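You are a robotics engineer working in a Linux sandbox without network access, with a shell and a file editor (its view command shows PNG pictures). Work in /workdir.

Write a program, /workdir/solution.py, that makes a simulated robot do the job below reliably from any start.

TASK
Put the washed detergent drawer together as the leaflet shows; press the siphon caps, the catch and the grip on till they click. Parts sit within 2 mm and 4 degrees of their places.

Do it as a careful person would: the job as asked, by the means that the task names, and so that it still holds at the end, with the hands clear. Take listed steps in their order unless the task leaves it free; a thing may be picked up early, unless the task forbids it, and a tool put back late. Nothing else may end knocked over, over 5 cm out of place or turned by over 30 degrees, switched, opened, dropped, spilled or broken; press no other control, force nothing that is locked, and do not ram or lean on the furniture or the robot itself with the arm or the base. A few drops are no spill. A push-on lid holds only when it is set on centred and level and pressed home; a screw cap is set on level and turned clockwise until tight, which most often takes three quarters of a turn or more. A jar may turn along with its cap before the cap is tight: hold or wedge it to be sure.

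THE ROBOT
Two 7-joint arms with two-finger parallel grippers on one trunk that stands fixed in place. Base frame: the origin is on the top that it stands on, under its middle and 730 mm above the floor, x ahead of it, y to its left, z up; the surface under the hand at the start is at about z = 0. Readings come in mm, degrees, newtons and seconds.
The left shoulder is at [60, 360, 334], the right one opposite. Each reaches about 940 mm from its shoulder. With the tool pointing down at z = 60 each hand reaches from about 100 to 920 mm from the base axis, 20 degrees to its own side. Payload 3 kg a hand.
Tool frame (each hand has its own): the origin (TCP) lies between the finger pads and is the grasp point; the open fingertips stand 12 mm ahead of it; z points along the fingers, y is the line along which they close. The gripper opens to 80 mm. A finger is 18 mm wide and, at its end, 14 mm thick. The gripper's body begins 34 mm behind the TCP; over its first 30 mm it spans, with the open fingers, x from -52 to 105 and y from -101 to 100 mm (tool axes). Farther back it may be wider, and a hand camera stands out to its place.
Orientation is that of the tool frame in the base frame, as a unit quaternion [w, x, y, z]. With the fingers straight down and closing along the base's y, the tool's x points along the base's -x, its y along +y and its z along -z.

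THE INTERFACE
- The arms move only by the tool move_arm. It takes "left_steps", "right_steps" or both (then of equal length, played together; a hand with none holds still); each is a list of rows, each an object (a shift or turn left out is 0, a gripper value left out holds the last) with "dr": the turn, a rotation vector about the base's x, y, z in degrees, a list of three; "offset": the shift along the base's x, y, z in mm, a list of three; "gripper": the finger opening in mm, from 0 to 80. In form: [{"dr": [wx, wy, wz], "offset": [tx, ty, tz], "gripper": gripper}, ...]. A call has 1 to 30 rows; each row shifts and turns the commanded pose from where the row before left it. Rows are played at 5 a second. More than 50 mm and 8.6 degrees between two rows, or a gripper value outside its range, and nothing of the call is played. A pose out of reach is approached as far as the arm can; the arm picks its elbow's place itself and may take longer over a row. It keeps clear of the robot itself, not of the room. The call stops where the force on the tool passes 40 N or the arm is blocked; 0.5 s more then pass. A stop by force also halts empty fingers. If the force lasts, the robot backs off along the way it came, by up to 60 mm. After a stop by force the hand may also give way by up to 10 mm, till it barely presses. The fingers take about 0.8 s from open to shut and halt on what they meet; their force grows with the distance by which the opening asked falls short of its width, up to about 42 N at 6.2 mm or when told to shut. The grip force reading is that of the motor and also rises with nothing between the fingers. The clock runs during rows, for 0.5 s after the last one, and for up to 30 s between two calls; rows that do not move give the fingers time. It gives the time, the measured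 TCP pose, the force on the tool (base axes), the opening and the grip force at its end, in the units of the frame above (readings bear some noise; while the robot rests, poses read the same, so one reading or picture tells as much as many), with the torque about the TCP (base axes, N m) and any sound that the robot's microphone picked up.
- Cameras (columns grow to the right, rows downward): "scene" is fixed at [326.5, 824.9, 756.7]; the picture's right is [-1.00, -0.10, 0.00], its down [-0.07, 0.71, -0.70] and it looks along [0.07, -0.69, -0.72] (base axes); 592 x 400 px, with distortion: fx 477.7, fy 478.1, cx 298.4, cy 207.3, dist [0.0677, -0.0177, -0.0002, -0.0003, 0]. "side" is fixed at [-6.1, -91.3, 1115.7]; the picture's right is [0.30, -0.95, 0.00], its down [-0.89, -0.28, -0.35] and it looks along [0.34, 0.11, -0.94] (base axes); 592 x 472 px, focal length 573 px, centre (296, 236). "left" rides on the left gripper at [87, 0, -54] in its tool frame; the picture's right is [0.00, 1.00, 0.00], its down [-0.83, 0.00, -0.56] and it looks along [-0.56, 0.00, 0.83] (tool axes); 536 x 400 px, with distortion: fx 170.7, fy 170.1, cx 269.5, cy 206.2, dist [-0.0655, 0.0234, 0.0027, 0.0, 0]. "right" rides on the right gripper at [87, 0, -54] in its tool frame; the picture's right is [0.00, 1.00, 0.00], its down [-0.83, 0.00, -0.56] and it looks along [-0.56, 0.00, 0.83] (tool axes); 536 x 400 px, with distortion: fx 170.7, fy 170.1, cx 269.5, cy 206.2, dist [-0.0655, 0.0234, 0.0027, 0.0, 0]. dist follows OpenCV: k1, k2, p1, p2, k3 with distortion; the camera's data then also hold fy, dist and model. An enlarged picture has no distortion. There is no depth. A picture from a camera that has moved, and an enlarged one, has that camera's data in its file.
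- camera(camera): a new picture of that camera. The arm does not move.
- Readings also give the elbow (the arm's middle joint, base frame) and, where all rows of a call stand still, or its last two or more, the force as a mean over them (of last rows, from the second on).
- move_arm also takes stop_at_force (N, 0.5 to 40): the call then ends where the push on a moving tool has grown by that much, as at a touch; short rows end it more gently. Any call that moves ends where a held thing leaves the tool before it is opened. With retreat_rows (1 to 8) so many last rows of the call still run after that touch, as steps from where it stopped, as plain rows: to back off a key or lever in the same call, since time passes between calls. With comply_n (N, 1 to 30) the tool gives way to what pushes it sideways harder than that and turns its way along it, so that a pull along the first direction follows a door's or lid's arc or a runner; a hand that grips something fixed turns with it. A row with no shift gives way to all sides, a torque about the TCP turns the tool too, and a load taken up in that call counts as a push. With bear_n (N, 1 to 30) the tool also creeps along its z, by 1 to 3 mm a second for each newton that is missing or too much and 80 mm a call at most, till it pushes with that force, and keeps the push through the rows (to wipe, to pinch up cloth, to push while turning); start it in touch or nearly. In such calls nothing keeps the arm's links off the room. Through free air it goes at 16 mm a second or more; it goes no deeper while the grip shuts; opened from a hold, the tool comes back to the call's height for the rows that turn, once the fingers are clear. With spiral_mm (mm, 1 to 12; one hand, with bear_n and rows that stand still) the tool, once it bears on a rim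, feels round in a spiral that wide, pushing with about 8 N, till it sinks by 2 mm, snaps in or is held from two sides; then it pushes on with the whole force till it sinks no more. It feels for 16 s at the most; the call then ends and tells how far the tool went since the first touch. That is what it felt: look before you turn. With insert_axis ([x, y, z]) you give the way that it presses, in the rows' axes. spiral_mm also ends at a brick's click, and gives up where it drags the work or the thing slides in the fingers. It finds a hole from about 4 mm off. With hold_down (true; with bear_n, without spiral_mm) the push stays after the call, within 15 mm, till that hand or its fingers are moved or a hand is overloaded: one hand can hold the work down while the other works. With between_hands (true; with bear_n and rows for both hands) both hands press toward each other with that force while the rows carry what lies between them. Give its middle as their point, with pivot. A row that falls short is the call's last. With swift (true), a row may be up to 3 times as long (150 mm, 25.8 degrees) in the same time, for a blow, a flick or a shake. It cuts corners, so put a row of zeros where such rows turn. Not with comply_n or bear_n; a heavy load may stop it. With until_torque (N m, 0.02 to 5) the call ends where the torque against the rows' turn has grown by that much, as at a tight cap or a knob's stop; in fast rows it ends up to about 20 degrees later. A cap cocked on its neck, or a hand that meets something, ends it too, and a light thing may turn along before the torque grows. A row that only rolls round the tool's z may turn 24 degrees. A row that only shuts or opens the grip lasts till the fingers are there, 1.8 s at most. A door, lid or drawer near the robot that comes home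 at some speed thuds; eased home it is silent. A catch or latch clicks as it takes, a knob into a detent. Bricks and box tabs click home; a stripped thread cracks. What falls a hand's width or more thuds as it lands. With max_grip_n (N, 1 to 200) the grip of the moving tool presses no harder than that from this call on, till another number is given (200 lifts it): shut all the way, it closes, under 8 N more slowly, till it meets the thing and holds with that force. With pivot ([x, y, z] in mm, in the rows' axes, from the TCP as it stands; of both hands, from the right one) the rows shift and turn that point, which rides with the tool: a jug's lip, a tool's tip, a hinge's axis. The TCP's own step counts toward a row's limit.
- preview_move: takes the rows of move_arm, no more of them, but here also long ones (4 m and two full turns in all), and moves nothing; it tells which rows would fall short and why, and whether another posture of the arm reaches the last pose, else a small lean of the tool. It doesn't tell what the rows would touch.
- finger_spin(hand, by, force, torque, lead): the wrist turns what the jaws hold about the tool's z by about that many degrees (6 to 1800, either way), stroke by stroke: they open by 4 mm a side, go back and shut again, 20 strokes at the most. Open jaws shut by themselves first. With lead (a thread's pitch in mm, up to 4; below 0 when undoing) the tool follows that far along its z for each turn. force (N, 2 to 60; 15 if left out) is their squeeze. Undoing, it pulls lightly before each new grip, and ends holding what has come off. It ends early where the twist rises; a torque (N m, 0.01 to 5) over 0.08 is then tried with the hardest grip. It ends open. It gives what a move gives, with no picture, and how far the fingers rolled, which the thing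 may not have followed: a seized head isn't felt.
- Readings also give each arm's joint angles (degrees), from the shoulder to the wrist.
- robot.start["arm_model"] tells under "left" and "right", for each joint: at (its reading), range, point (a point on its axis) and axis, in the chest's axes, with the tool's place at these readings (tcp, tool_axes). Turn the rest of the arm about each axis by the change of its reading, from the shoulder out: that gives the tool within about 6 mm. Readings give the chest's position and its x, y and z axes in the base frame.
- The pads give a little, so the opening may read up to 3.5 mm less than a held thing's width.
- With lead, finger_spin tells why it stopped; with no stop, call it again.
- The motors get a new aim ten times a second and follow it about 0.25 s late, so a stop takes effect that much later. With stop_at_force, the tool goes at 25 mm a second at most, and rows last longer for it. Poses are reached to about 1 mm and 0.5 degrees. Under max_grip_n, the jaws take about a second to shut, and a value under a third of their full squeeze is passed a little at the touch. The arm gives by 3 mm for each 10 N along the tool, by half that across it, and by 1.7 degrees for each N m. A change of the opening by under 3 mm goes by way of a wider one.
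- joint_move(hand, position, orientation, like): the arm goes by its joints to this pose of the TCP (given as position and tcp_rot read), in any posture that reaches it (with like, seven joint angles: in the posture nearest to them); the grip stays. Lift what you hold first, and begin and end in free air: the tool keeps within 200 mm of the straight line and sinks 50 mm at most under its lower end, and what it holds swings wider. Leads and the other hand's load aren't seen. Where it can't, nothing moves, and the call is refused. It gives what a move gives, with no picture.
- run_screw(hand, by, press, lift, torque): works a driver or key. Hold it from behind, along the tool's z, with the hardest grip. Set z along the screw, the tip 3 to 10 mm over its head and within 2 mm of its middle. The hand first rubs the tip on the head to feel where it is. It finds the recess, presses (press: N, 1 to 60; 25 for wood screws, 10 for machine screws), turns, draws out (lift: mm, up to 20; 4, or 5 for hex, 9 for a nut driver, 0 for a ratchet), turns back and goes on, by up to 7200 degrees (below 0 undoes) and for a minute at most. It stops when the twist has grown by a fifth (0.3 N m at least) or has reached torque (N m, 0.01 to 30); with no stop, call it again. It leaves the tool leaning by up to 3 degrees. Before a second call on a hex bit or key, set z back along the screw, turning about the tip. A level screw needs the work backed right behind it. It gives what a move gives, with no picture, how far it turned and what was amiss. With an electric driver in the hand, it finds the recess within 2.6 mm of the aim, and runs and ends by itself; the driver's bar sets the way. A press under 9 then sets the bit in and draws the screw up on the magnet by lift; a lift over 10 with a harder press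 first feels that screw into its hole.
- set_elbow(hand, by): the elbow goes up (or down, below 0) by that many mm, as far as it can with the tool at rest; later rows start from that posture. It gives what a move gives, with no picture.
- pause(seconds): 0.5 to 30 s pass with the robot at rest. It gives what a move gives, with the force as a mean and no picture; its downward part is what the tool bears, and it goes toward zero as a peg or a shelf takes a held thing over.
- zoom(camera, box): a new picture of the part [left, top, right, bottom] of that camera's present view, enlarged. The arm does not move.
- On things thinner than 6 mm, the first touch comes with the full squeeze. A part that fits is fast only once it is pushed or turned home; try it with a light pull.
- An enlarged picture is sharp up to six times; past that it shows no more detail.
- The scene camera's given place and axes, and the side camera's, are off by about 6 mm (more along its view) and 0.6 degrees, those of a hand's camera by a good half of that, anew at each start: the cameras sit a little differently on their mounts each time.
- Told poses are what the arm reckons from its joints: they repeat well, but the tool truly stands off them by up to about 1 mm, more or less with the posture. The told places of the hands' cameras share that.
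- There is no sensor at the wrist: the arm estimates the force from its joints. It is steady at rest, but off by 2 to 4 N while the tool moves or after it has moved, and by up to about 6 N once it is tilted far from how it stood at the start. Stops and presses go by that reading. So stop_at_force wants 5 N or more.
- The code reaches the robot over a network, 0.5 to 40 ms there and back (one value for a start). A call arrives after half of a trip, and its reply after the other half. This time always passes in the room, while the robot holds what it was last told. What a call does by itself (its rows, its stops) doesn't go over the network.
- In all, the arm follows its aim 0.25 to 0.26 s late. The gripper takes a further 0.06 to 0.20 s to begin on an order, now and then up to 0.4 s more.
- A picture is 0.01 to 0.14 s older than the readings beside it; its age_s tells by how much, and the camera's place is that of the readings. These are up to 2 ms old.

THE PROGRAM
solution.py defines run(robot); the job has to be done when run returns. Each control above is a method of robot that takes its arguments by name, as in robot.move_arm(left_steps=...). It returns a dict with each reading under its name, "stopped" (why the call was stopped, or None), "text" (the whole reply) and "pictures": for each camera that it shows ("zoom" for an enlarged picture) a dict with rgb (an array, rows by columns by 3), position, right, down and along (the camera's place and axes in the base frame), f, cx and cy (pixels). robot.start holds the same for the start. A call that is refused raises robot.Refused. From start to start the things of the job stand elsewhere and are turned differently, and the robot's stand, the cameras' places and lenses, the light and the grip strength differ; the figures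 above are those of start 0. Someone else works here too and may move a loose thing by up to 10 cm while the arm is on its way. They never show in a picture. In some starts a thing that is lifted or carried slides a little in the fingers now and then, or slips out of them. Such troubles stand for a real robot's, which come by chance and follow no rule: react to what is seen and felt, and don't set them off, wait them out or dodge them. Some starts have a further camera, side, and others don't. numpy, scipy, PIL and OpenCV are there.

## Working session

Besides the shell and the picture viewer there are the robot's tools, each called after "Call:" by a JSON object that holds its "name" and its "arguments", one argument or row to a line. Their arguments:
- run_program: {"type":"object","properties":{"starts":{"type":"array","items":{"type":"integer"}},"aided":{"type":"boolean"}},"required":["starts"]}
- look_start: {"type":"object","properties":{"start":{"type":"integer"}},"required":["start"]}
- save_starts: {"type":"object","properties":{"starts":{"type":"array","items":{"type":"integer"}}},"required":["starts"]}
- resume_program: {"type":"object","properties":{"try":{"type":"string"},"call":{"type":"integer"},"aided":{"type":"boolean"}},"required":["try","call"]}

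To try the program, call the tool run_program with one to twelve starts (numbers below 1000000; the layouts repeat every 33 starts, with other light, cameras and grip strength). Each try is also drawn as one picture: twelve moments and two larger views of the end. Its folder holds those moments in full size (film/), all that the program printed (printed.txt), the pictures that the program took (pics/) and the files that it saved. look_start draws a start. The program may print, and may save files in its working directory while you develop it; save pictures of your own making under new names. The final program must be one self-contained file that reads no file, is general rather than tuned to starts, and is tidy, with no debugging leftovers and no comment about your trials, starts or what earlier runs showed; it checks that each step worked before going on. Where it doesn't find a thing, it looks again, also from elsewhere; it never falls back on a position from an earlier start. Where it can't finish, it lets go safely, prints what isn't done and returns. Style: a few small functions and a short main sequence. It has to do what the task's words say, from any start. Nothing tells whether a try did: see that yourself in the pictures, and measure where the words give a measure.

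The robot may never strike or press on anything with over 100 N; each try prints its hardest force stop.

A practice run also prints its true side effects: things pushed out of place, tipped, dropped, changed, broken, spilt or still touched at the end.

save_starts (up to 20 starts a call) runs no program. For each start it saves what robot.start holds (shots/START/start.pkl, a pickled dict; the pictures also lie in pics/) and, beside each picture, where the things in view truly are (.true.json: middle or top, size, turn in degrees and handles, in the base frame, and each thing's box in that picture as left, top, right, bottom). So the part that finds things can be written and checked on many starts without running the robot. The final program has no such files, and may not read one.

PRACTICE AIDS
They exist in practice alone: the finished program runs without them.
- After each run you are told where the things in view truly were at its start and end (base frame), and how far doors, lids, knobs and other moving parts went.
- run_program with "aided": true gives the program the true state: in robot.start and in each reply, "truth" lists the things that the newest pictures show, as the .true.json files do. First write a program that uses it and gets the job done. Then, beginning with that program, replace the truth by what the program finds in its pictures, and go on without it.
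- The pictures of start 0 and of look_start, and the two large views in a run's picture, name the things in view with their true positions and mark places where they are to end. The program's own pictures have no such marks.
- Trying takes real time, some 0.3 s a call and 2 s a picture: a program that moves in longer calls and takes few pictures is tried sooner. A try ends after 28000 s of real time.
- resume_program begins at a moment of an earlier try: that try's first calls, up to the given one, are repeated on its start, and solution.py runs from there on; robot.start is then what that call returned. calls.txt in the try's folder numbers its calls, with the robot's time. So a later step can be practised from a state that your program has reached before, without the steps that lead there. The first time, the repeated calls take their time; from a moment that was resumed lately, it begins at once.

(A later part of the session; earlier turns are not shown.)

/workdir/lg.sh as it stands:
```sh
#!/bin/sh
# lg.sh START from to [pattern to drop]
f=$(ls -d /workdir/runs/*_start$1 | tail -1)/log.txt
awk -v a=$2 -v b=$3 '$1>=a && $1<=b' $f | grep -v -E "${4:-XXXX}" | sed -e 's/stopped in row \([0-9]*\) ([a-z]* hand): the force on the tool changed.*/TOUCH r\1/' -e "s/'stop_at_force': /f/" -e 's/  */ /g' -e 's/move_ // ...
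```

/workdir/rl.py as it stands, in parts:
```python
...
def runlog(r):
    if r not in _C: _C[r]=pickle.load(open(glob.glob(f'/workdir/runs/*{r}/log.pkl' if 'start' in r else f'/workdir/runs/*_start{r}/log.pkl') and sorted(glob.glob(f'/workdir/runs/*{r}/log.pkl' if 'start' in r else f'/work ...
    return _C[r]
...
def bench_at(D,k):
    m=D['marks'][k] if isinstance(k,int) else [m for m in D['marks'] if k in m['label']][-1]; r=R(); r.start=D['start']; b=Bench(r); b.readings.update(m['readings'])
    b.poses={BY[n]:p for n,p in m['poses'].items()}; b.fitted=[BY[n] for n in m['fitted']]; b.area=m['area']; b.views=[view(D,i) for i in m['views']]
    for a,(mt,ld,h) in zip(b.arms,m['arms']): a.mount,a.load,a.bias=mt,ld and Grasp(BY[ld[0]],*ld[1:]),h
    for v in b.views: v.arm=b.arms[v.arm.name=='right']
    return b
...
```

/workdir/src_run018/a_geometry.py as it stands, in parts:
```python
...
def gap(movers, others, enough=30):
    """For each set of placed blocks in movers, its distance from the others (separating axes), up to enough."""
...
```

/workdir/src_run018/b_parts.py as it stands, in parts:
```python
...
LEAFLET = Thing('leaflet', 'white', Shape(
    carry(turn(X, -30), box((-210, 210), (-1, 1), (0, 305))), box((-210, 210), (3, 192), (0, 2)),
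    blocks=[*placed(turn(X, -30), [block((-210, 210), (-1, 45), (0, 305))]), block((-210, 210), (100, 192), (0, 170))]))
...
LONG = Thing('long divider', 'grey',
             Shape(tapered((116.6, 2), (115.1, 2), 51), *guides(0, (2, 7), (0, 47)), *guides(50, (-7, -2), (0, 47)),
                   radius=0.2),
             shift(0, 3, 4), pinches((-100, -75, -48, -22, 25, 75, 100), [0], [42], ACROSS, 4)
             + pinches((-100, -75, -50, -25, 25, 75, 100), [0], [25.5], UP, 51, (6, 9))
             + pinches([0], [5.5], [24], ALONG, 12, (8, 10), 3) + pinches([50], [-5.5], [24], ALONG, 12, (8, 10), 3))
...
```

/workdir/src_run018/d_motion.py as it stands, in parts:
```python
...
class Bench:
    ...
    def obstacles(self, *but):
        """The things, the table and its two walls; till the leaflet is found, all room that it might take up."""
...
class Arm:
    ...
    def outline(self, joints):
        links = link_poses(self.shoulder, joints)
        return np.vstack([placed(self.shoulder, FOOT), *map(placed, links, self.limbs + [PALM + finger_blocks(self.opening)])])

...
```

Call:
{"name": "run_program", "arguments": {
  "starts": [99,104,108,114,115,121,123,126,127,128,130,131]
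}}

```text
start 99: the program ran to its end; ended at 656 s after 354 calls; force stops 0; side effects: none; picture: runs/018_start99/film.png
truly, at the start (base frame, mm): detergent drawer body middle [383.0, 62.0, 28.0], turned -89.0 degrees; long divider middle [494.0, 462.0, 29.0], turned -179.0 degrees; short divider middle [348.0, 425.0, 29.0], turned -90.0 degrees; liquid gate middle [288.0, 425.0, 37.0], turned -90.0 degrees; filling cover middle [355.0, -383.0, 11.0], turned 166.0 degrees; front panel middle [431.0, -176.0, 41.0], turned -163.0 degrees; siphon cap middle [244.0, 159.0, 20.0], turned -28.0 degrees; siphon cap middle [297.0, -155.0, 20.0], turned 95.0 degrees; pull grip middle [293.0, -255.0, 8.0], turned 109.0 degrees; release catch middle [167.0, -171.0, 15.0], turned 69.0 degrees; leaflet middle [602.0, 91.0, 133.0], turned -96.0 degrees
truly, at the end (base frame, mm): detergent drawer body middle [384.0, 61.0, 28.0], turned -90.0 degrees; long divider middle [386.0, 76.0, 30.0], turned -90.0 degrees; short divider middle [420.0, 75.0, 27.0], turned 180.0 degrees; liquid gate middle [351.0, 26.0, 35.0], turned 0.0 degrees; filling cover middle [419.0, 76.0, 62.0], turned 90.0 degrees; front panel middle [383.0, 202.0, 43.0], turned -90.0 degrees; siphon cap middle [421.0, 136.0, 27.0], turned -23.0 degrees; siphon cap middle [421.0, 16.0, 27.0], turned 133.0 degrees; pull grip middle [383.0, 210.0, 84.0], turned -90.0 degrees; release catch middle [384.0, -62.0, 45.0], turned -91.0 degrees
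229 the filling cover does not sit right
241 the fingers missed the filling cover
252 the fingers missed the filling cover
real 1249 cpu 193

start 104: the program ran to its end; ended at 552 s after 312 calls; force stops 0; side effects: none; picture: runs/018_start104/film.png
truly, at the start (base frame, mm): detergent drawer body middle [264.0, 41.0, 28.0], turned -174.0 degrees; long divider middle [200.0, 374.0, 26.0], turned -61.0 degrees; short divider middle [348.0, 425.0, 29.0], turned -90.0 degrees; liquid gate middle [288.0, 425.0, 37.0], turned -90.0 degrees; filling cover middle [179.0, -140.0, 11.0], turned -14.0 degrees; front panel middle [410.0, -340.0, 41.0], turned -158.0 degrees; siphon cap middle [509.0, -74.0, 20.0], turned -53.0 degrees; siphon cap middle [644.0, -169.0, 20.0], turned 67.0 degrees; pull grip middle [474.0, -166.0, 8.0], turned 54.0 degrees; release catch middle [280.0, -281.0, 15.0], turned 146.0 degrees; leaflet middle [590.0, 199.0, 133.0], turned -93.0 degrees
truly, at the end (base frame, mm): detergent drawer body middle [263.0, 40.0, 28.0], turned -174.0 degrees; long divider middle [278.0, 38.0, 30.0], turned -174.0 degrees; short divider middle [281.0, 5.0, 27.0], turned -85.0 degrees; liquid gate middle [224.0, 69.0, 35.0], turned 95.0 degrees; filling cover middle [281.0, 5.0, 62.0], turned 6.0 degrees; front panel middle [403.0, 54.0, 43.0], turned -174.0 degrees; siphon cap middle [340.0, 10.0, 27.0], turned -4.0 degrees; siphon cap middle [221.0, -1.0, 27.0], turned -153.0 degrees; pull grip middle [411.0, 55.0, 84.0], turned -174.0 degrees; release catch middle [141.0, 28.0, 45.0], turned -175.0 degrees
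real 1060 cpu 154

start 108: the program ran to its end; ended at 599 s after 334 calls; force stops 0; side effects: none; picture: runs/018_start108/film.png
truly, at the start (base frame, mm): detergent drawer body middle [291.0, -28.0, 28.0], turned -5.0 degrees; long divider middle [225.0, 259.0, 26.0], turned 90.0 degrees; short divider middle [348.0, 325.0, 29.0], turned -90.0 degrees; liquid gate middle [288.0, 325.0, 37.0], turned -90.0 degrees; filling cover middle [334.0, -324.0, 11.0], turned -90.0 degrees; front panel middle [563.0, -238.0, 41.0], turned -41.0 degrees; siphon cap middle [444.0, -361.0, 20.0], turned 30.0 degrees; siphon cap middle [184.0, -443.0, 20.0], turned 173.0 degrees; pull grip middle [424.0, -243.0, 8.0], turned 3.0 degrees; release catch middle [138.0, -204.0, 15.0], turned -64.0 degrees; leaflet middle [625.0, 93.0, 133.0], turned -91.0 degrees
truly, at the end (base frame, mm): detergent drawer body middle [294.0, -30.0, 28.0], turned -5.0 degrees; long divider middle [281.0, -26.0, 30.0], turned -4.0 degrees; short divider middle [283.0, 8.0, 27.0], turned -94.0 degrees; liquid gate middle [328.0, -65.0, 35.0], turned -95.0 degrees; filling cover middle [283.0, 7.0, 62.0], turned -4.0 degrees; front panel middle [153.0, -19.0, 42.0], turned -5.0 degrees; siphon cap middle [223.0, 13.0, 27.0], turned 41.0 degrees; siphon cap middle [343.0, 4.0, 27.0], turned -66.0 degrees; pull grip middle [145.0, -18.0, 84.0], turned -5.0 degrees; release catch middle [417.0, -39.0, 45.0], turned -4.0 degrees
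real 1193 cpu 183

start 114: the program ran to its end; ended at 619 s after 338 calls; force stops 0; side effects: none; picture: runs/018_start114/film.png
truly, at the start (base frame, mm): detergent drawer body middle [277.0, 150.0, 28.0], turned 85.0 degrees; long divider middle [501.0, 439.0, 29.0], turned -27.0 degrees; short divider middle [348.0, 425.0, 29.0], turned -90.0 degrees; liquid gate middle [288.0, 425.0, 37.0], turned -90.0 degrees; filling cover middle [330.0, -339.0, 11.0], turned 67.0 degrees; front panel middle [547.0, -182.0, 41.0], turned 70.0 degrees; siphon cap middle [148.0, -160.0, 20.0], turned -35.0 degrees; siphon cap middle [445.0, -73.0, 20.0], turned -122.0 degrees; pull grip middle [319.0, -151.0, 8.0], turned 83.0 degrees; release catch middle [217.0, -246.0, 15.0], turned -102.0 degrees; leaflet middle [638.0, 132.0, 133.0], turned -98.0 degrees
truly, at the end (base frame, mm): detergent drawer body middle [276.0, 151.0, 28.0], turned 85.0 degrees; long divider middle [272.0, 137.0, 30.0], turned 85.0 degrees; short divider middle [239.0, 140.0, 27.0], turned 174.0 degrees; liquid gate middle [312.0, 184.0, 35.0], turned -5.0 degrees; filling cover middle [239.0, 140.0, 62.0], turned 85.0 degrees; front panel middle [263.0, 11.0, 43.0], turned 85.0 degrees; siphon cap middle [232.0, 81.0, 27.0], turned 118.0 degrees; siphon cap middle [243.0, 200.0, 27.0], turned -83.0 degrees; pull grip middle [262.0, 3.0, 84.0], turned 85.0 degrees; release catch middle [287.0, 273.0, 45.0], turned 85.0 degrees
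real 1176 cpu 175

start 115: the program ran to its end; ended at 1014 s after 551 calls; force stops 0; side effects: none; picture: runs/018_start115/film.png
truly, at the start (base frame, mm): detergent drawer body middle [225.0, 105.0, 28.0], turned -172.0 degrees; long divider middle [382.0, 359.0, 32.0], turned -85.0 degrees; short divider middle [348.0, 325.0, 29.0], turned -90.0 degrees; liquid gate middle [288.0, 325.0, 37.0], turned -90.0 degrees; filling cover middle [345.0, -204.0, 11.0], turned -94.0 degrees; front panel middle [591.0, -335.0, 41.0], turned -90.0 degrees; siphon cap middle [247.0, -108.0, 20.0], turned -148.0 degrees; siphon cap middle [437.0, -237.0, 20.0], turned 74.0 degrees; pull grip middle [542.0, -226.0, 8.0], turned 71.0 degrees; release catch middle [169.0, -236.0, 15.0], turned -88.0 degrees; leaflet middle [579.0, 83.0, 133.0], turned -77.0 degrees
truly, at the end (base frame, mm): detergent drawer body middle [231.0, 107.0, 28.0], turned 175.0 degrees; long divider middle [245.0, 103.0, 30.0], turned 175.0 degrees; short divider middle [242.0, 70.0, 27.0], turned -95.0 degrees; liquid gate middle [199.0, 143.0, 35.0], turned 85.0 degrees; filling cover middle [242.0, 70.0, 62.0], turned -5.0 degrees; front panel middle [372.0, 93.0, 42.0], turned 175.0 degrees; siphon cap middle [302.0, 63.0, 27.0], turned -72.0 degrees; siphon cap middle [182.0, 74.0, 27.0], turned 151.0 degrees; pull grip middle [380.0, 93.0, 84.0], turned 175.0 degrees; release catch middle [109.0, 118.0, 45.0], turned 175.0 degrees
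144 the liquid gate slipped out of the fingers
204 the drawer body was not found
256 the drawer body was not found
269 the liquid gate did not go home
479 the front panel slipped out of the fingers
524 the pull grip slipped out of the fingers
real 1739 cpu 320

start 121: the program ran to its end; ended at 1313 s after 627 calls; force stops 1, the hardest at 40 N; side effects: none; picture: runs/018_start121/film.png
truly, at the start (base frame, mm): detergent drawer body middle [251.0, -21.0, 28.0], turned 61.0 degrees; long divider middle [454.0, 296.0, 8.0], turned 65.0 degrees; short divider middle [348.0, 225.0, 29.0], turned -90.0 degrees; liquid gate middle [288.0, 225.0, 37.0], turned -90.0 degrees; filling cover middle [198.0, -584.0, 11.0], turned -48.0 degrees; front panel middle [344.0, -319.0, 41.0], turned 24.0 degrees; siphon cap middle [270.0, -434.0, 20.0], turned 73.0 degrees; siphon cap middle [459.0, -202.0, 20.0], turned -157.0 degrees; pull grip middle [433.0, -519.0, 8.0], turned -43.0 degrees; release catch middle [538.0, -403.0, 15.0], turned -131.0 degrees; leaflet middle [652.0, -114.0, 133.0], turned -90.0 degrees
truly, at the end (base frame, mm): detergent drawer body middle [249.0, -20.0, 28.0], turned 60.0 degrees; long divider middle [240.0, -31.0, 30.0], turned 60.0 degrees; short divider middle [211.0, -15.0, 27.0], turned -29.0 degrees; liquid gate middle [296.0, -5.0, 35.0], turned -30.0 degrees; filling cover middle [211.0, -14.0, 62.0], turned 60.0 degrees; front panel middle [179.0, -142.0, 43.0], turned 60.0 degrees; siphon cap middle [180.0, -66.0, 27.0], turned 11.0 degrees; siphon cap middle [240.0, 38.0, 27.0], turned -55.0 degrees; pull grip middle [175.0, -149.0, 84.0], turned 61.0 degrees; release catch middle [310.0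, 87.0, 45.0], turned 61.0 degrees
73 the left arm fell short
92 the right arm met something
138 the left arm fell short
165 the right arm met something
210 the left arm met something
489 the left arm fell short
523 the front panel is not where it was
536 the left arm met something
real 1935 cpu 502

start 123: the program ran to its end; ended at 640 s after 353 calls; force stops 0; side effects: none; picture: runs/018_start123/film.png
truly, at the start (base frame, mm): detergent drawer body middle [390.0, -234.0, 28.0], turned -94.0 degrees; long divider middle [248.0, -17.0, 26.0], turned 166.0 degrees; short divider middle [348.0, 125.0, 29.0], turned -90.0 degrees; liquid gate middle [288.0, 125.0, 37.0], turned -90.0 degrees; filling cover middle [164.0, -636.0, 11.0], turned 19.0 degrees; front panel middle [583.0, -528.0, 41.0], turned -39.0 degrees; siphon cap middle [400.0, -570.0, 20.0], turned -16.0 degrees; siphon cap middle [318.0, -414.0, 20.0], turned -92.0 degrees; pull grip middle [214.0, -165.0, 8.0], turned 24.0 degrees; release catch middle [296.0, -494.0, 15.0], turned -24.0 degrees; leaflet middle [638.0, -177.0, 133.0], turned -92.0 degrees
truly, at the end (base frame, mm): detergent drawer body middle [395.0, -236.0, 28.0], turned -94.0 degrees; long divider middle [398.0, -222.0, 30.0], turned -94.0 degrees; short divider middle [432.0, -225.0, 27.0], turned 176.0 degrees; liquid gate middle [359.0, -270.0, 35.0], turned -4.0 degrees; filling cover middle [431.0, -224.0, 62.0], turned 86.0 degrees; front panel middle [405.0, -96.0, 42.0], turned -94.0 degrees; siphon cap middle [437.0, -165.0, 27.0], turned 30.0 degrees; siphon cap middle [428.0, -285.0, 27.0], turned 160.0 degrees; pull grip middle [406.0, -88.0, 84.0], turned -94.0 degrees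; release catch middle [386.0, -359.0, 45.0], turned -95.0 degrees
real 1175 cpu 172

start 126: the program ran to its end; ended at 499 s after 254 calls; force stops 0; side effects: none; picture: runs/018_start126/film.png
truly, at the start (base frame, mm): detergent drawer body middle [315.0, 18.0, 28.0], turned -170.0 degrees; long divider middle [512.0, 365.0, 26.0], turned -44.0 degrees; short divider middle [348.0, 275.0, 29.0], turned -90.0 degrees; liquid gate middle [288.0, 275.0, 37.0], turned -90.0 degrees; filling cover middle [316.0, -397.0, 11.0], turned -60.0 degrees; front panel middle [261.0, -204.0, 41.0], turned 75.0 degrees; siphon cap middle [433.0, -267.0, 20.0], turned 15.0 degrees; siphon cap middle [608.0, -387.0, 20.0], turned -174.0 degrees; pull grip middle [308.0, -129.0, 8.0], turned 97.0 degrees; release catch middle [405.0, -152.0, 15.0], turned -168.0 degrees; leaflet middle [635.0, -94.0, 133.0], turned -86.0 degrees
truly, at the end (base frame, mm): detergent drawer body middle [315.0, 16.0, 28.0], turned -170.0 degrees; long divider middle [330.0, 16.0, 30.0], turned -170.0 degrees; short divider middle [335.0, -16.0, 27.0], turned -80.0 degrees; liquid gate middle [274.0, 43.0, 35.0], turned -80.0 degrees; filling cover middle [397.0, -179.0, 17.0], turned -1.0 degrees; front panel middle [261.0, -205.0, 41.0], turned 74.0 degrees; siphon cap middle [394.0, -7.0, 27.0], turned -13.0 degrees; siphon cap middle [276.0, -28.0, 27.0], turned -148.0 degrees; pull grip middle [308.0, -132.0, 9.0], turned 97.0 degrees; release catch middle [403.0, -112.0, 15.0], turned -39.0 degrees
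225 the filling cover slipped out of the fingers
230 no hand gets at the filling cover or its seat
238 no hand gets at the filling cover or its seat
240 no hand gets at the filling cover or its seat
Stopped: no hand gets at the filling cover or its seat. Not fitted: filling cover, release catch, front panel, pull grip
real 1113 cpu 186

start 127: the program ran to its end; ended at 1101 s after 608 calls; force stops 1, the hardest at 40 N; side effects: none; picture: runs/018_start127/film.png
truly, at the start (base frame, mm): detergent drawer body middle [249.0, 74.0, 28.0], turned 157.0 degrees; long divider middle [484.0, 413.0, 7.0], turned -115.0 degrees; short divider middle [348.0, 375.0, 29.0], turned -90.0 degrees; liquid gate middle [288.0, 375.0, 37.0], turned -90.0 degrees; filling cover middle [388.0, -342.0, 11.0], turned -57.0 degrees; front panel middle [549.0, -302.0, 41.0], turned 4.0 degrees; siphon cap middle [131.0, -233.0, 20.0], turned -80.0 degrees; siphon cap middle [454.0, -104.0, 20.0], turned -117.0 degrees; pull grip middle [384.0, -171.0, 8.0], turned 109.0 degrees; release catch middle [265.0, -299.0, 15.0], turned -12.0 degrees; leaflet middle [639.0, 25.0, 133.0], turned -93.0 degrees
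truly, at the end (base frame, mm): detergent drawer body middle [249.0, 74.0, 28.0], turned 157.0 degrees; long divider middle [591.0, 416.0, 7.0], turned 137.0 degrees; short divider middle [348.0, 375.0, 29.0], turned -90.0 degrees; liquid gate middle [288.0, 375.0, 37.0], turned -90.0 degrees; filling cover middle [388.0, -342.0, 11.0], turned -57.0 degrees; front panel middle [549.0, -302.0, 41.0], turned 4.0 degrees; siphon cap middle [131.0, -233.0, 20.0], turned -80.0 degrees; siphon cap middle [454.0, -104.0, 20.0], turned -117.0 degrees; pull grip middle [384.0, -171.0, 8.0], turned 109.0 degrees; release catch middle [265.0, -299.0, 15.0], turned -12.0 degrees
597 the long divider could not be brought to its seat
Stopped: the long divider could not be brought to its seat. Not fitted: long divider, short divider, liquid gate, blue siphon cap, green siphon cap, filling cover, release catch, front panel, pull grip
real 1564 cpu 324

start 128: the program ran to its end; ended at 590 s after 330 calls; force stops 0; side effects: none; picture: runs/018_start128/film.png
truly, at the start (base frame, mm): detergent drawer body middle [336.0, -69.0, 28.0], turned -89.0 degrees; long divider middle [534.0, 307.0, 26.0], turned -70.0 degrees; short divider middle [348.0, 225.0, 29.0], turned -90.0 degrees; liquid gate middle [288.0, 225.0, 37.0], turned -90.0 degrees; filling cover middle [324.0, -354.0, 11.0], turned -75.0 degrees; front panel middle [588.0, -403.0, 41.0], turned -67.0 degrees; siphon cap middle [470.0, -162.0, 20.0], turned -114.0 degrees; siphon cap middle [165.0, -142.0, 20.0], turned 55.0 degrees; pull grip middle [213.0, -567.0, 8.0], turned -132.0 degrees; release catch middle [418.0, -260.0, 15.0], turned 21.0 degrees; leaflet middle [620.0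, -91.0, 133.0], turned -93.0 degrees
truly, at the end (base frame, mm): detergent drawer body middle [340.0, -74.0, 28.0], turned -89.0 degrees; long divider middle [342.0, -61.0, 30.0], turned -89.0 degrees; short divider middle [375.0, -59.0, 27.0], turned -178.0 degrees; liquid gate middle [308.0, -111.0, 35.0], turned -179.0 degrees; filling cover middle [375.0, -59.0, 62.0], turned -88.0 degrees; front panel middle [337.0, 66.0, 42.0], turned -89.0 degrees; siphon cap middle [375.0, 1.0, 27.0], turned -109.0 degrees; siphon cap middle [378.0, -119.0, 27.0], turned 87.0 degrees; pull grip middle [337.0, 74.0, 84.0], turned -89.0 degrees; release catch middle [343.0, -197.0, 45.0], turned -89.0 degrees
real 1109 cpu 156

start 130: the program ran to its end; ended at 600 s after 279 calls; force stops 3, the hardest at 40 N; side effects: none; picture: runs/018_start130/film.png
truly, at the start (base frame, mm): detergent drawer body middle [345.0, 51.0, 28.0], turned -87.0 degrees; long divider middle [178.0, 9.0, 26.0], turned -76.0 degrees; short divider middle [348.0, 325.0, 29.0], turned -90.0 degrees; liquid gate middle [288.0, 325.0, 37.0], turned -90.0 degrees; filling cover middle [336.0, -278.0, 11.0], turned -95.0 degrees; front panel middle [495.0, -353.0, 41.0], turned 23.0 degrees; siphon cap middle [255.0, -194.0, 20.0], turned -92.0 degrees; siphon cap middle [212.0, -210.0, 20.0], turned -102.0 degrees; pull grip middle [439.0, -169.0, 8.0], turned 4.0 degrees; release catch middle [249.0, -330.0, 15.0], turned -130.0 degrees; leaflet middle [613.0, 109.0, 133.0], turned -100.0 degrees
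truly, at the end (base frame, mm): detergent drawer body middle [345.0, 51.0, 28.0], turned -87.0 degrees; long divider middle [348.0, 65.0, 30.0], turned -87.0 degrees; short divider middle [381.0, 67.0, 27.0], turned -177.0 degrees; liquid gate middle [137.0, -140.0, 2.0], turned 28.0 degrees; filling cover middle [336.0, -278.0, 11.0], turned -95.0 degrees; front panel middle [599.0, -326.0, 41.0], turned 90.0 degrees; siphon cap middle [255.0, -194.0, 20.0], turned -92.0 degrees; siphon cap middle [212.0, -210.0, 20.0], turned -102.0 degrees; pull grip middle [439.0, -169.0, 8.0], turned 4.0 degrees; release catch middle [249.0, -330.0, 15.0], turned -130.0 degrees
144 the liquid gate slipped out of the fingers
264 the fingers missed the liquid gate
274 there is no place for the liquid gate
274 there is no place for the liquid gate
274 there is no place for the liquid gate
Stopped: there is no place for the liquid gate. Not fitted: liquid gate, blue siphon cap, green siphon cap, filling cover, release catch, front panel, pull grip
real 1259 cpu 232

start 131: the program ran to its end; ended at 637 s after 337 calls; force stops 0; side effects: none; picture: runs/018_start131/film.png
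truly, at the start (base frame, mm): detergent drawer body middle [368.0, 19.0, 28.0], turned -96.0 degrees; long divider middle [68.0, 130.0, 26.0], turned -30.0 degrees; short divider middle [348.0, 325.0, 29.0], turned -90.0 degrees; liquid gate middle [288.0, 325.0, 37.0], turned -90.0 degrees; filling cover middle [278.0, -265.0, 11.0], turned -177.0 degrees; front panel middle [471.0, -282.0, 41.0], turned 174.0 degrees; siphon cap middle [602.0, -192.0, 20.0], turned -32.0 degrees; siphon cap middle [541.0, -179.0, 20.0], turned 14.0 degrees; pull grip middle [170.0, -132.0, 8.0], turned -147.0 degrees; release catch middle [412.0, -359.0, 15.0], turned 103.0 degrees; leaflet middle [594.0, 140.0, 133.0], turned -86.0 degrees
truly, at the end (base frame, mm): detergent drawer body middle [370.0, 18.0, 28.0], turned -97.0 degrees; long divider middle [375.0, 32.0, 30.0], turned -97.0 degrees; short divider middle [408.0, 27.0, 27.0], turned 172.0 degrees; liquid gate middle [333.0, -13.0, 35.0], turned 173.0 degrees; filling cover middle [407.0, 28.0, 62.0], turned -98.0 degrees; front panel middle [389.0, 159.0, 42.0], turned -97.0 degrees; siphon cap middle [417.0, 87.0, 27.0], turned 6.0 degrees; siphon cap middle [401.0, -32.0, 27.0], turned -63.0 degrees; pull grip middle [390.0, 167.0, 84.0], turned -97.0 degrees; release catch middle [354.0, -104.0, 45.0], turned -97.0 degrees
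real 1253 cpu 204
```

```bash
cd /workdir; grep -c REFUSED runs/018*/log.txt; grep -h -E "DEVIATES|JOINTS" runs/018*/log.txt | cut -c1-150 | head -40; ./lg.sh 127 55 125 'truth|joint' 170
```

```text
runs/018_start104/log.txt:0
runs/018_start108/log.txt:0
runs/018_start114/log.txt:0
runs/018_start115/log.txt:0
runs/018_start121/log.txt:0
runs/018_start123/log.txt:0
runs/018_start126/log.txt:0
runs/018_start127/log.txt:0
runs/018_start128/log.txt:0
runs/018_start130/log.txt:0
runs/018_start131/log.txt:0
runs/018_start99/log.txt:0
  32    52    DEVIATES [ 83.1  -0.2 -15.7 147.1  -4.6  33.6  46.9] [67.7, -0.2, -0.3, 147.3, -4.8, 33.3, 47.1]
 281   550    DEVIATES [ -41.1    2.4   18.2  150.3    2.5   37.1 -169. ] [-23.0, 2.3, 0.2, 150.5, 3.8, 36.8, -170.1]
  73   170    JOINTS [-26.6, 61.0, 5.1, 69.1, 16.4, 106.2, 19.5] [1.1, -40.0, -0.5, 105.1, -0.5, 115.0, 0.6]
 115   244    JOINTS [-25.8, 60.8, 4.1, 69.6, 16.9, 106.1, 19.4] [1.1, -40.0, -0.5, 105.1, -0.5, 115.0, 0.6]
 158   320    JOINTS [-26.0, 60.4, 4.9, 70.5, 16.3, 105.3, 18.9] [1.1, -40.0, -0.5, 105.1, -0.5, 115.0, 0.6]
 208   410    JOINTS [-25.3, 63.4, 4.4, 64.8, 17.3, 107.9, 20.6] [1.1, -40.0, -0.5, 105.1, -0.5, 115.0, 0.6]
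 293   561    JOINTS [-25.0, 63.7, 4.1, 64.8, 17.8, 107.8, 19.9] [1.1, -40.0, -0.5, 105.1, -0.5, 115.0, 0.6]
 335   635    JOINTS [-25.6, 60.4, 4.4, 70.3, 16.7, 105.6, 19.5] [1.1, -40.0, -0.5, 105.1, -0.5, 115.0, 0.6]
 382   716    JOINTS [-25.3, 63.6, 4.5, 64.9, 17.0, 107.7, 20.2] [1.1, -40.0, -0.5, 105.1, -0.5, 115.0, 0.6]
 424   790    JOINTS [-26.6, 63.8, 5.7, 63.9, 16.9, 108.4, 20.6] [1.1, -40.0, -0.5, 105.1, -0.5, 115.0, 0.6]
 471   872    JOINTS [-25.8, 60.7, 4.2, 69.7, 17.0, 106.1, 19.2] [1.1, -40.0, -0.5, 105.1, -0.5, 115.0, 0.6]
 514   945    JOINTS [-25.8, 63.7, 5.0, 64.5, 17.0, 108.0, 19.9] [1.1, -40.0, -0.5, 105.1, -0.5, 115.0, 0.6]
 561  1022    JOINTS [-25.8, 63.8, 5.4, 64.8, 16.4, 107.9, 20.1] [1.1, -40.0, -0.5, 105.1, -0.5, 115.0, 0.6]
 604  1093    JOINTS [-25.9, 63.7, 5.4, 64.7, 16.4, 108.3, 20.5] [1.1, -40.0, -0.5, 105.1, -0.5, 115.0, 0.6]
 309   555    DEVIATES [ -22.2    1.6  -29.2  164.3   -3.1   29.1 -186.7] [-9.5, 1.9, -41.5, 164.3, -2.2, 29.1, -187.5]
 189   392    DEVIATES [ 52.6   1.9  10.8 147.3  19.   30.6 -97. ] [66.5, 1.9, -3.1, 147.2, 19.6, 30.7, -97.3]
 149   291    DEVIATES [ 52.5  -2.4  -1.  162.4  -3.7  10.1   7. ] [39.8, -2.5, 12.2, 162.4, -1.6, 10.1, 5.4]
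  58   136    DEVIATES [ 34.6   1.3   4.4 153.6   0.1  24.8 -51. ] [13.4, 1.5, 25.4, 153.5, -1.3, 25.0, -50.3]
 55 129 fit 30 view 16 long divider match 0.47 moved [-3. -2.3 3.7 -0.2 0.2 0.9] [458.2 423.6 10.7] yaw -114.3 tilt 89.9
 55 129 fit 31 view 16 long divider match 0.48 moved [-1.2 -2.7 -0.2 -0.4 -1. 0.9] [460. 423.1 7.2] yaw -114.3 tilt 88.7
 55 129 fit 32 view 16 long divider match 0.26 moved [-2.7 -3. 4.2 -0.5 0.3 1.7] [458.5 422.9 9.9] yaw 66.6 tilt 89.9
 55 129 fit 33 view 16 long divider match 0.26 moved [-21.8 -43.1 3.4 -0.7 0.5 0.2] [439.4 382.7 11.1] yaw 65.1 tilt 89.9
 55 129 fit 34 view 16 long divider match 0.24 moved [-1.5 -1.5 2.1 0. -0.2 1.2] [505.9 402.7 9.1] yaw 66.0 tilt 89.9
 55 129 fit 35 view 16 long divider match 0.26 moved [-0.8 -1.3 1.1 -0.5 -1. 0.8] [506.6 402.9 8.7] yaw 65.7 tilt 88.6
 55 129 fit 36 view 16 long divider match 0.22 moved [ 1. -2.1 0.3 0.1 -0.1 -0.2] [508.3 402.1 6.5] yaw -115.3 tilt 89.3
 55 129 fit 37 view 16 long divider match 0.28 moved [-19.6 -41. 2.5 0.1 0.1 0.9] [487.7 363.1 9.8] yaw -114.3 tilt 89.8
 55 129 fit 38 view 15 long divider match 0.74 moved [ 3.3 2.2 -0.4 -0.2 -0.3 -1. ] [461.5 425.8 6.6] yaw -115.3 tilt 89.7
 55 129 fit 39 view 15 long divider match 0.76 moved [ 3. 1.8 -4.5 -0.5 -0.6 -0.7] [461.2 425.4 6.1] yaw -115.0 tilt 89.3
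 55 129 fit 40 view 16 long divider match 0.43 moved [ 1.8 -0.6 0.5 -0.2 -0.5 0.3] [460. 423. 7.5] yaw -114.0 tilt 89.5
 55 129 fit 41 view 16 long divider match 0.47 moved [ 1.6 -0.5 -3.1 -0.4 -1.2 0.1] [459.8 423.1 7.5] yaw -114.2 tilt 88.9
 55 129 fit 42 view 15 long divider match 0.46 moved [ 3.7 4.9 -0. -0.4 0. -2. ] [461.9 428.5 5.6] yaw 63.7 tilt 89.9
 55 129 fit 43 view 15 long divider match 0.65 moved [ 2.9 2.1 -4.8 -0.4 -0.5 -0.8] [461.1 425.7 5.9] yaw 64.9 tilt 89.5
 55 129 fit 44 view 16 long divider match 0.21 moved [ 3. -1.9 0.4 -0.2 -0.2 1.6] [461.2 421.7 6. ] yaw 67.4 tilt 89.7
 55 129 fit 45 view 16 long divider match 0.34 moved [ 1.1 -0.5 -2. 0.2 -0.6 0.3] [459.3 423.1 8.6] yaw 66.0 tilt 89.6
 55 129 fit 46 view 15 long divider match 0.40 moved [ 2.2 0.5 -0.5 -0.2 -0.3 -1. ] [506.9 403.1 6.5] yaw 64.7 tilt 89.6
 55 129 fit 47 view 15 long divider match 0.40 moved [ 2.5 -0.7 -2.9 -0.8 -1.1 -0.7] [507.2 401.8 7.7] yaw 65.0 tilt 88.8
 55 129 fit 48 view 16 long divider match 0.18 moved [ 1.7 -0.9 0.7 -0.1 -0.2 0.3] [506.4 401.7 7.7] yaw 66.0 tilt 89.8
 55 129 fit 49 view 16 long divider match 0.26 moved [ 1.8 0.3 -1.7 -0.6 -1.2 0.1] [506.5 402.9 8.9] yaw 65.7 tilt 88.7
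 55 129 fit 50 view 15 long divider match 0.34 moved [ 1.1 -0.3 -0.1 0.1 -0.1 0.1] [505.8 402.2 5.6] yaw -114.2 tilt 90.0
 55 129 fit 51 view 15 long divider match 0.40 moved [ 2.5 -0.8 -2.8 -0.8 -1.2 -0.7] [507.2 401.8 7.8] yaw -115.0 tilt 88.7
 55 129 fit 52 view 16 long divider match 0.21 moved [ 3.6 -1.1 0.4 0.2 -0.2 -1. ] [508.3 401.5 6. ] yaw -115.3 tilt 89.9
 55 129 fit 53 view 16 long divider match 0.28 moved [ 1.8 0.3 -1.7 -0.7 -1.3 -0. ] [506.5 402.9 8.8] yaw -114.3 tilt 88.6
 55 129 < inspect long divider cpu 7 True
 55 129 < next_move long divider cpu 15 
 55 129 > pick left
 59 144 fit 54 view 17 long divider match 0.68 moved [ 2.2 0.1 -0.2 -0.4 0.1 -0.5] [460.4 423.7 6.8] yaw -114.8 tilt 89.9
 59 144 fit 55 view 17 long divider match 0.73 moved [ 2.6 -0.2 -3.5 -0.6 -0.4 -0.3] [460.8 423.3 7.1] yaw -114.6 tilt 89.5
 60 144 grab l 1 [0 0 0] -> [476.5, 360.7, 83.8] F [1.2, 0.1, 1.7] w 27.6 
 61 146 approach l 7 [ -7.1 5. -32.5] {f12} -> [469.2, 365.2, 51.3] F [0.8, -0.3, 0.6] w 27.6 
 62 148 approach l 4 [ -4.1 2.4 -17.4] {f12} -> [465.3, 367.9, 34.5] F [0.8, -0.1, 1.5] w 27.6 
 63 149 approach l 3 [ -3. 0.9 -12.2] {f12} -> [462.8, 368.7, 23.5] F [2.0, 1.3, 1.8] w 27.6 
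 64 151 grab l 1 [0 0 0] -> [463.2, 368.6, 23.5] F [1.4, 0.7, 4.3] w 10.8 
 65 152 pick l 4 [ 0. 0. 33.] -> [462.4, 369.2, 54.8] F [0.6, 0.1, -0.4] w 10.8 
 65 153 < pick left cpu 0 
 65 153 > next_move long divider
 65 153 < next_move long divider cpu 3 
 65 153 > set_down left
 71 165 set_down l 19 [ -1.3 1.4 -37.2] {f6} -> [574.9, 473.9, 29.8] F [1.9, 0.0, 1.5] w 10.8 TOUCH r19
 72 170 release l 1 [0 0 0] -> [575.0, 473.9, 29.7] F [1.4, -0.2, 0.6] w 20.8 
 73 170 JOINTS [-26.6, 61.0, 5.1, 69.1, 16.4, 106.2, 19.5] [1.1, -40.0, -0.5, 105.1, -0.5, 115.0, 0.6]
 73 170 release l 6 [36.5 37. 30.1] -> [593.2, 505.1, 56.4] F [2.0, 1.3, 0.8] w 80.0 the left wrist leant on something, up to 38 N hardest press of base, trunk or arm so 
 73 173 < set_down left cpu 0 
 73 173 > next_move long divider
 73 173 > inspect long divider
 77 178 fit 56 view 18 long divider match 0.11 moved [16.2 8.4 2. 0. -0. -6.1] [617. 434.8 2. ] yaw 129.2 tilt 0.0
 77 178 fit 57 view 18 long divider match 0.24 moved [4.3 4.8 1.2 0.1 0.1 0.1] [605.1 431.2 1.2] yaw -44.6 tilt 0.1
 77 178 fit 58 view 18 long divider match 0.24 moved [-0.3 -0.3 0. 0.1 0.1 0. ] [604.9 430.9 0. ] yaw -44.6 tilt 0.1
 77 178 fit 59 view 18 long divider match 0.22 moved [-0.3 -0.3 -0. 0.1 0.1 0. ] [604.8 430.9 -0. ] yaw 135.4 tilt 0.1
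 82 186 fit 60 view 19 long divider match 0.16 moved [-35.8 -14.8 -1.1 -0. -0. 0.1] [565. 411.7 -1.1] yaw 135.3 tilt 0.0
 82 186 fit 61 view 19 long divider match 0.16 moved [-27.9 -22.7 -0.9 0.1 0. 0.1] [572.9 403.7 -0.9] yaw -44.7 tilt 0.1
 82 186 fit 62 view 18 long divider match 0.08 moved [ 0.6 -2.7 0. 0.1 0.1 -0.3] [573.4 401. 0. ] yaw -45.0 tilt 0.1
 82 186 fit 63 view 19 long divider match 0.15 moved [-0.5 -0.1 -0. -0. 0. 0. ] [572.3 403.6 -0. ] yaw -44.6 tilt 0.0
 82 186 fit 64 view 18 long divider match 0.08 moved [ 1.2 -2.2 0. 0. 0. -3.4] [574.1 401.5 0. ] yaw 132.0 tilt 0.0
 82 186 fit 65 view 19 long divider match 0.16 moved [-1.3 0.7 -0. -0. 0. -0. ] [571.6 404.4 -0. ] yaw 135.3 tilt 0.0
 82 186 < inspect long divider cpu 2 False
 82 186 > look_around
 97 207 < look_around cpu 2 
 97 207 > search long divider
 97 207 < search long divider cpu 4 [606.3 435.3 6.3] yaw 135.3 tilt 90.0
 97 207 > inspect long divider
 100 213 fit 66 view 24 long divider match 0.47 moved [ 0.8 -0.6 -0.2 0.2 0.1 -1.6] [607.1 434.8 7.1] yaw 133.7 tilt 89.9
 100 213 fit 67 view 24 long divider match 0.29 moved [ 3.7 0. -2.3 0.1 0.2 -1.1] [610. 435.4 3.3] yaw -45.7 tilt 89.9
 100 213 fit 68 view 24 long divider match 0.28 moved [ 1.7 -0.5 -1. -0.1 0.3 0.1] [572.1 398.5 6. ] yaw -44.5 tilt 89.7
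 100 213 fit 69 view 24 long divider match 0.35 moved [-34.1 34. 1.3 -0.1 -0.1 1.2] [536.4 433. 6.9] yaw 136.6 tilt 90.0
 100 213 fit 70 view 24 long divider match 0.46 moved [-0. -0.1 -0.1 0.2 0. -0.1] [607.1 434.7 7.2] yaw 133.7 tilt 89.9
 100 213 fit 71 view 24 long divider match 0.29 moved [1.2 0.1 0. 0.1 0.1 0.5] [608.3 434.9 5.6] yaw -45.8 tilt 89.9
 100 213 fit 72 view 24 long divider match 0.28 moved [ 1.5 -1.2 -0.4 -0.3 0.3 1.7] [571.7 398.4 6.6] yaw -44.6 tilt 89.6
 100 213 fit 73 view 24 long divider match 0.27 moved [ 3.6 -2.3 0.1 -0.1 -0.2 2.7] [573.8 397.2 5.8] yaw 136.5 tilt 89.9
 100 213 < inspect long divider cpu 2 True
 100 213 < next_move long divider cpu 15 
 100 213 > pick left
 103 223 fit 74 view 25 long divider match 0.45 moved [ 1.7 -1.7 0.1 0.2 0.1 -0.4] [608.7 433. 7.3] yaw 133.3 tilt 89.9
 104 223 grab l 1 [0 0 0] -> [540.0, 444.0, 78.3] F [0.9, 0.0, 0.4] w 27.8 hardest press of base, trunk or arm so far: 37 N stops so far: 1
 105 224 approach l 7 [ 8.1 4.1 -28.8] {f12} -> [548.6, 448.2, 49.8] F [0.2, -0.3, 1.0] w 27.8 hardest press of base, trunk or arm so far: 37 N stops so far: 1
 106 226 approach l 4 [ 3.4 2.6 -17.7] {f12} -> [552.1, 450.4, 32.2] F [-0.6, 0.1, 1.0] w 27.8 hardest press of base, trunk or arm so far: 37 N stops so far: 1
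 107 227 approach l 3 [ 2.5 2.2 -11.6] {f12} -> [553.9, 453.3, 20.5] F [-0.5, 0.3, 3.2] w 27.8 hardest press of base, trunk or arm so far: 37 N stops so far: 1 TOUCH r3
 108 229 grab l 1 [0 0 0] -> [553.9, 453.3, 20.6] F [-0.1, -0.2, 2.1] w 10.8 hardest press of base, trunk or arm so far: 37 N stops so far: 1
 109 230 pick l 4 [ 0. 0. 31.] -> [554.1, 453.2, 51.7] F [0.0, -0.1, 0.2] w 10.8 hardest press of base, trunk or arm so far: 37 N stops so far: 1
 109 231 < pick left cpu 0 
 109 231 > next_move long divider
 109 231 < next_move long divider cpu 3 
 109 231 > set_down left
 113 239 set_down l 19 [ 0.6 1.8 -36.5] {f6} -> [575.2, 473.4, 29.4] F [1.7, 0.3, 3.4] w 10.8 hardest press of base, trunk or arm so far: 37 N stops so far: 1
 114 243 release l 1 [0 0 0] -> [575.1, 473.3, 28.2] F [2.5, 0.5, 1.6] w 20.8 hardest press of base, trunk or arm so far: 37 N stops so far: 1
 115 244 JOINTS [-25.8, 60.8, 4.1, 69.6, 16.9, 106.1, 19.4] [1.1, -40.0, -0.5, 105.1, -0.5, 115.0, 0.6]
 115 244 release l 5 [36.7 36.6 30.3] -> [591.6, 503.8, 55.0] F [3.0, 0.5, 1.1] w 80.0 the left wrist leant on something, up to 59 N hardest press of base, trunk or arm s
 115 246 < set_down left cpu 0 
 115 246 > next_move long divider
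 115 246 > inspect long divider
 119 252 fit 75 view 26 long divider match 0.17 moved [24.6 15.6 2.7 -0. 0. 0.4] [625.7 441.7 2.7] yaw 135.4 tilt 0.0
 119 252 fit 76 view 26 long divider match 0.12 moved [11.7 13. -0.1 -0. -0. -5.5] [612.8 439.1 -0.1] yaw -50.5 tilt 0.0
 119 252 fit 77 view 26 long divider match 0.16 moved [-0.4 -0.7 0. 0. -0. 0.1] [625.3 441. 0. ] yaw 135.5 tilt 0.0
 119 252 fit 78 view 26 long divider match 0.16 moved [-0.4 -0.7 0. 0. -0. 0.1] [625.2 441. 0. ] yaw -44.5 tilt 0.0
 124 260 fit 79 view 27 long divider match 0.18 moved [-41.9 -8.2 -1. 0. 0. 0.5] [559.2 417.9 -1. ] yaw 135.4 tilt 0.1
 124 260 fit 80 view 27 long divider match 0.16 moved [-25.8 -24.5 -0.5 0. 0. 0.4] [575.3 401.6 -0.5] yaw -44.6 tilt 0.0
 124 260 fit 81 view 26 long divider match 0.06 moved [-2.7 1.7 0. 0. 0. 1.8] [556.5 419.5 0. ] yaw 137.3 tilt 0.0
 124 260 fit 82 view 27 long divider match 0.16 moved [-0.2 -0.5 -0.1 0. 0. 0. ] [559. 417.4 -0.1] yaw 135.4 tilt 0.0
 124 260 fit 83 view 26 long divider match 0.08 moved [-2.3 -3. 0.1 -0. -0. -4.7] [557. 414.8 0.1] yaw -49.3 tilt 0.0
 124 260 fit 84 view 27 long divider match 0.15 moved [-0.3 -0.5 -0. 0. 0. -0. ] [559. 417.4 -0. ] yaw -44.6 tilt 0.0
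 124 260 < inspect long divider cpu 2 False
 124 260 > look_around
```

```bash
cd /workdir; grep -h "leant" runs/01[0148]*/log.txt | cut -c1-420 | head -3; grep -c "leant" runs/01[0148]*/log.txt | grep -v ":0"; tail -1 runs/018_start127/log.txt | cut -c1-300; cat > e10.py <<'E'
from rl import *
np.set_printoptions(precision=0)
D=runlog('014_start56'); D=runlog('018_start127'); b=bench_at(D,'set_down'); a=b.arms[0]; j=np.array([-26.6, 61.0, 5.1, 69.1, 16.4, 106.2, 19.5])*a.signs
print(b.area, b.poses[LEAFLET]); O=a.outline(j); g=gap(O[:,None],b.obstacles(LONG),99); print(np.column_stack([O[:,:3],O[:,6],g])[19:])
E
python3 e10.py; ls runs/018_start127/film
```

```text
1275  1023    go l move_ 2 [-22.7   3.2 -18.5]  -> [216.8, -394.9, 99.8] F [0.6, -1.4, 1.2] w 42.3 left hand out of reach, approached as far as the arm can: row 2 (row 2: the arm would meet the other arm; short by 15.0 mm and 3.0 degrees) the left forearm leant on something, up to 19 N stops so far: 1 stopped in row 2 (right hand): the arm was blocked; the 
1276  1024    go l joint    -> [381.8, -238.8, 234.0] F [2.5, -1.1, 1.0] w 42.3 the left forearm leant on something, up to 8 N stops so far: 1
  73   170    release l move_ 6 [36.5 37.  30.1]  -> [593.2, 505.1, 56.4] F [2.0, 1.3, 0.8] w 80.0 the left wrist leant on something, up to 38 N hardest press of base, trunk or arm so far: 37 N stops so far: 1 stopped in row 6 (left hand): the arm was blocked (hand on something outside); the commanded pose is now the measured one
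runs/011_start86/log.txt:2
runs/018_start127/log.txt:27
 608  1100    go r joint    -> [321.1, -360.1, 658.6] F [-1.5, 0.3, -0.1] w 80.0 hardest press of base, trunk or arm so far: 49 N stops so far: 13, the hardest at 40 N
[[ -60. -640.]
 [ 780.  750.]] [[ -0.   1.  -0. 543.]
 [ -1.  -0.  -0.  32.]
 [ -0.   0.   1.   0.]
 [  0.   0.   0.   1.]]
[[505. 563. 378.  56.  99.]
 [564. 553. 350.  44.  99.]
 [620. 545. 324.  36.  99.]
 [665. 551. 292.  40.  75.]
 [710. 565. 254.  54.  16.]
 [666. 628. 231.  52.  62.]
 [741. 655. 179.  47.  -8.]
 [707. 620. 151.  48.  25.]
 [673. 587. 123.  47.  60.]
 [623. 535.  81.   3.  55.]
 [649. 562. 103.   3.  21.]
 [645. 558.  57.   3.  30.]
 [598. 511. 163.   3.  99.]
 [626. 539. 153.   3.  99.]
 [601. 496.  55.   0.  43.]
 [583. 513.  55.   0.  43.]
 [614. 500.  62.   0.  51.]
 [587. 526.  62.   0.  51.]
 [624. 507.  70.   0.  56.]
 [594. 536.  69.   0.  56.]]
00_0s.png
01_50s.png
02_74s.png
03_159s.png
04_200s.png
05_285s.png
06_355s.png
07_491s.png
08_611s.png
09_839s.png
10_985s.png
11_1101s.png
```

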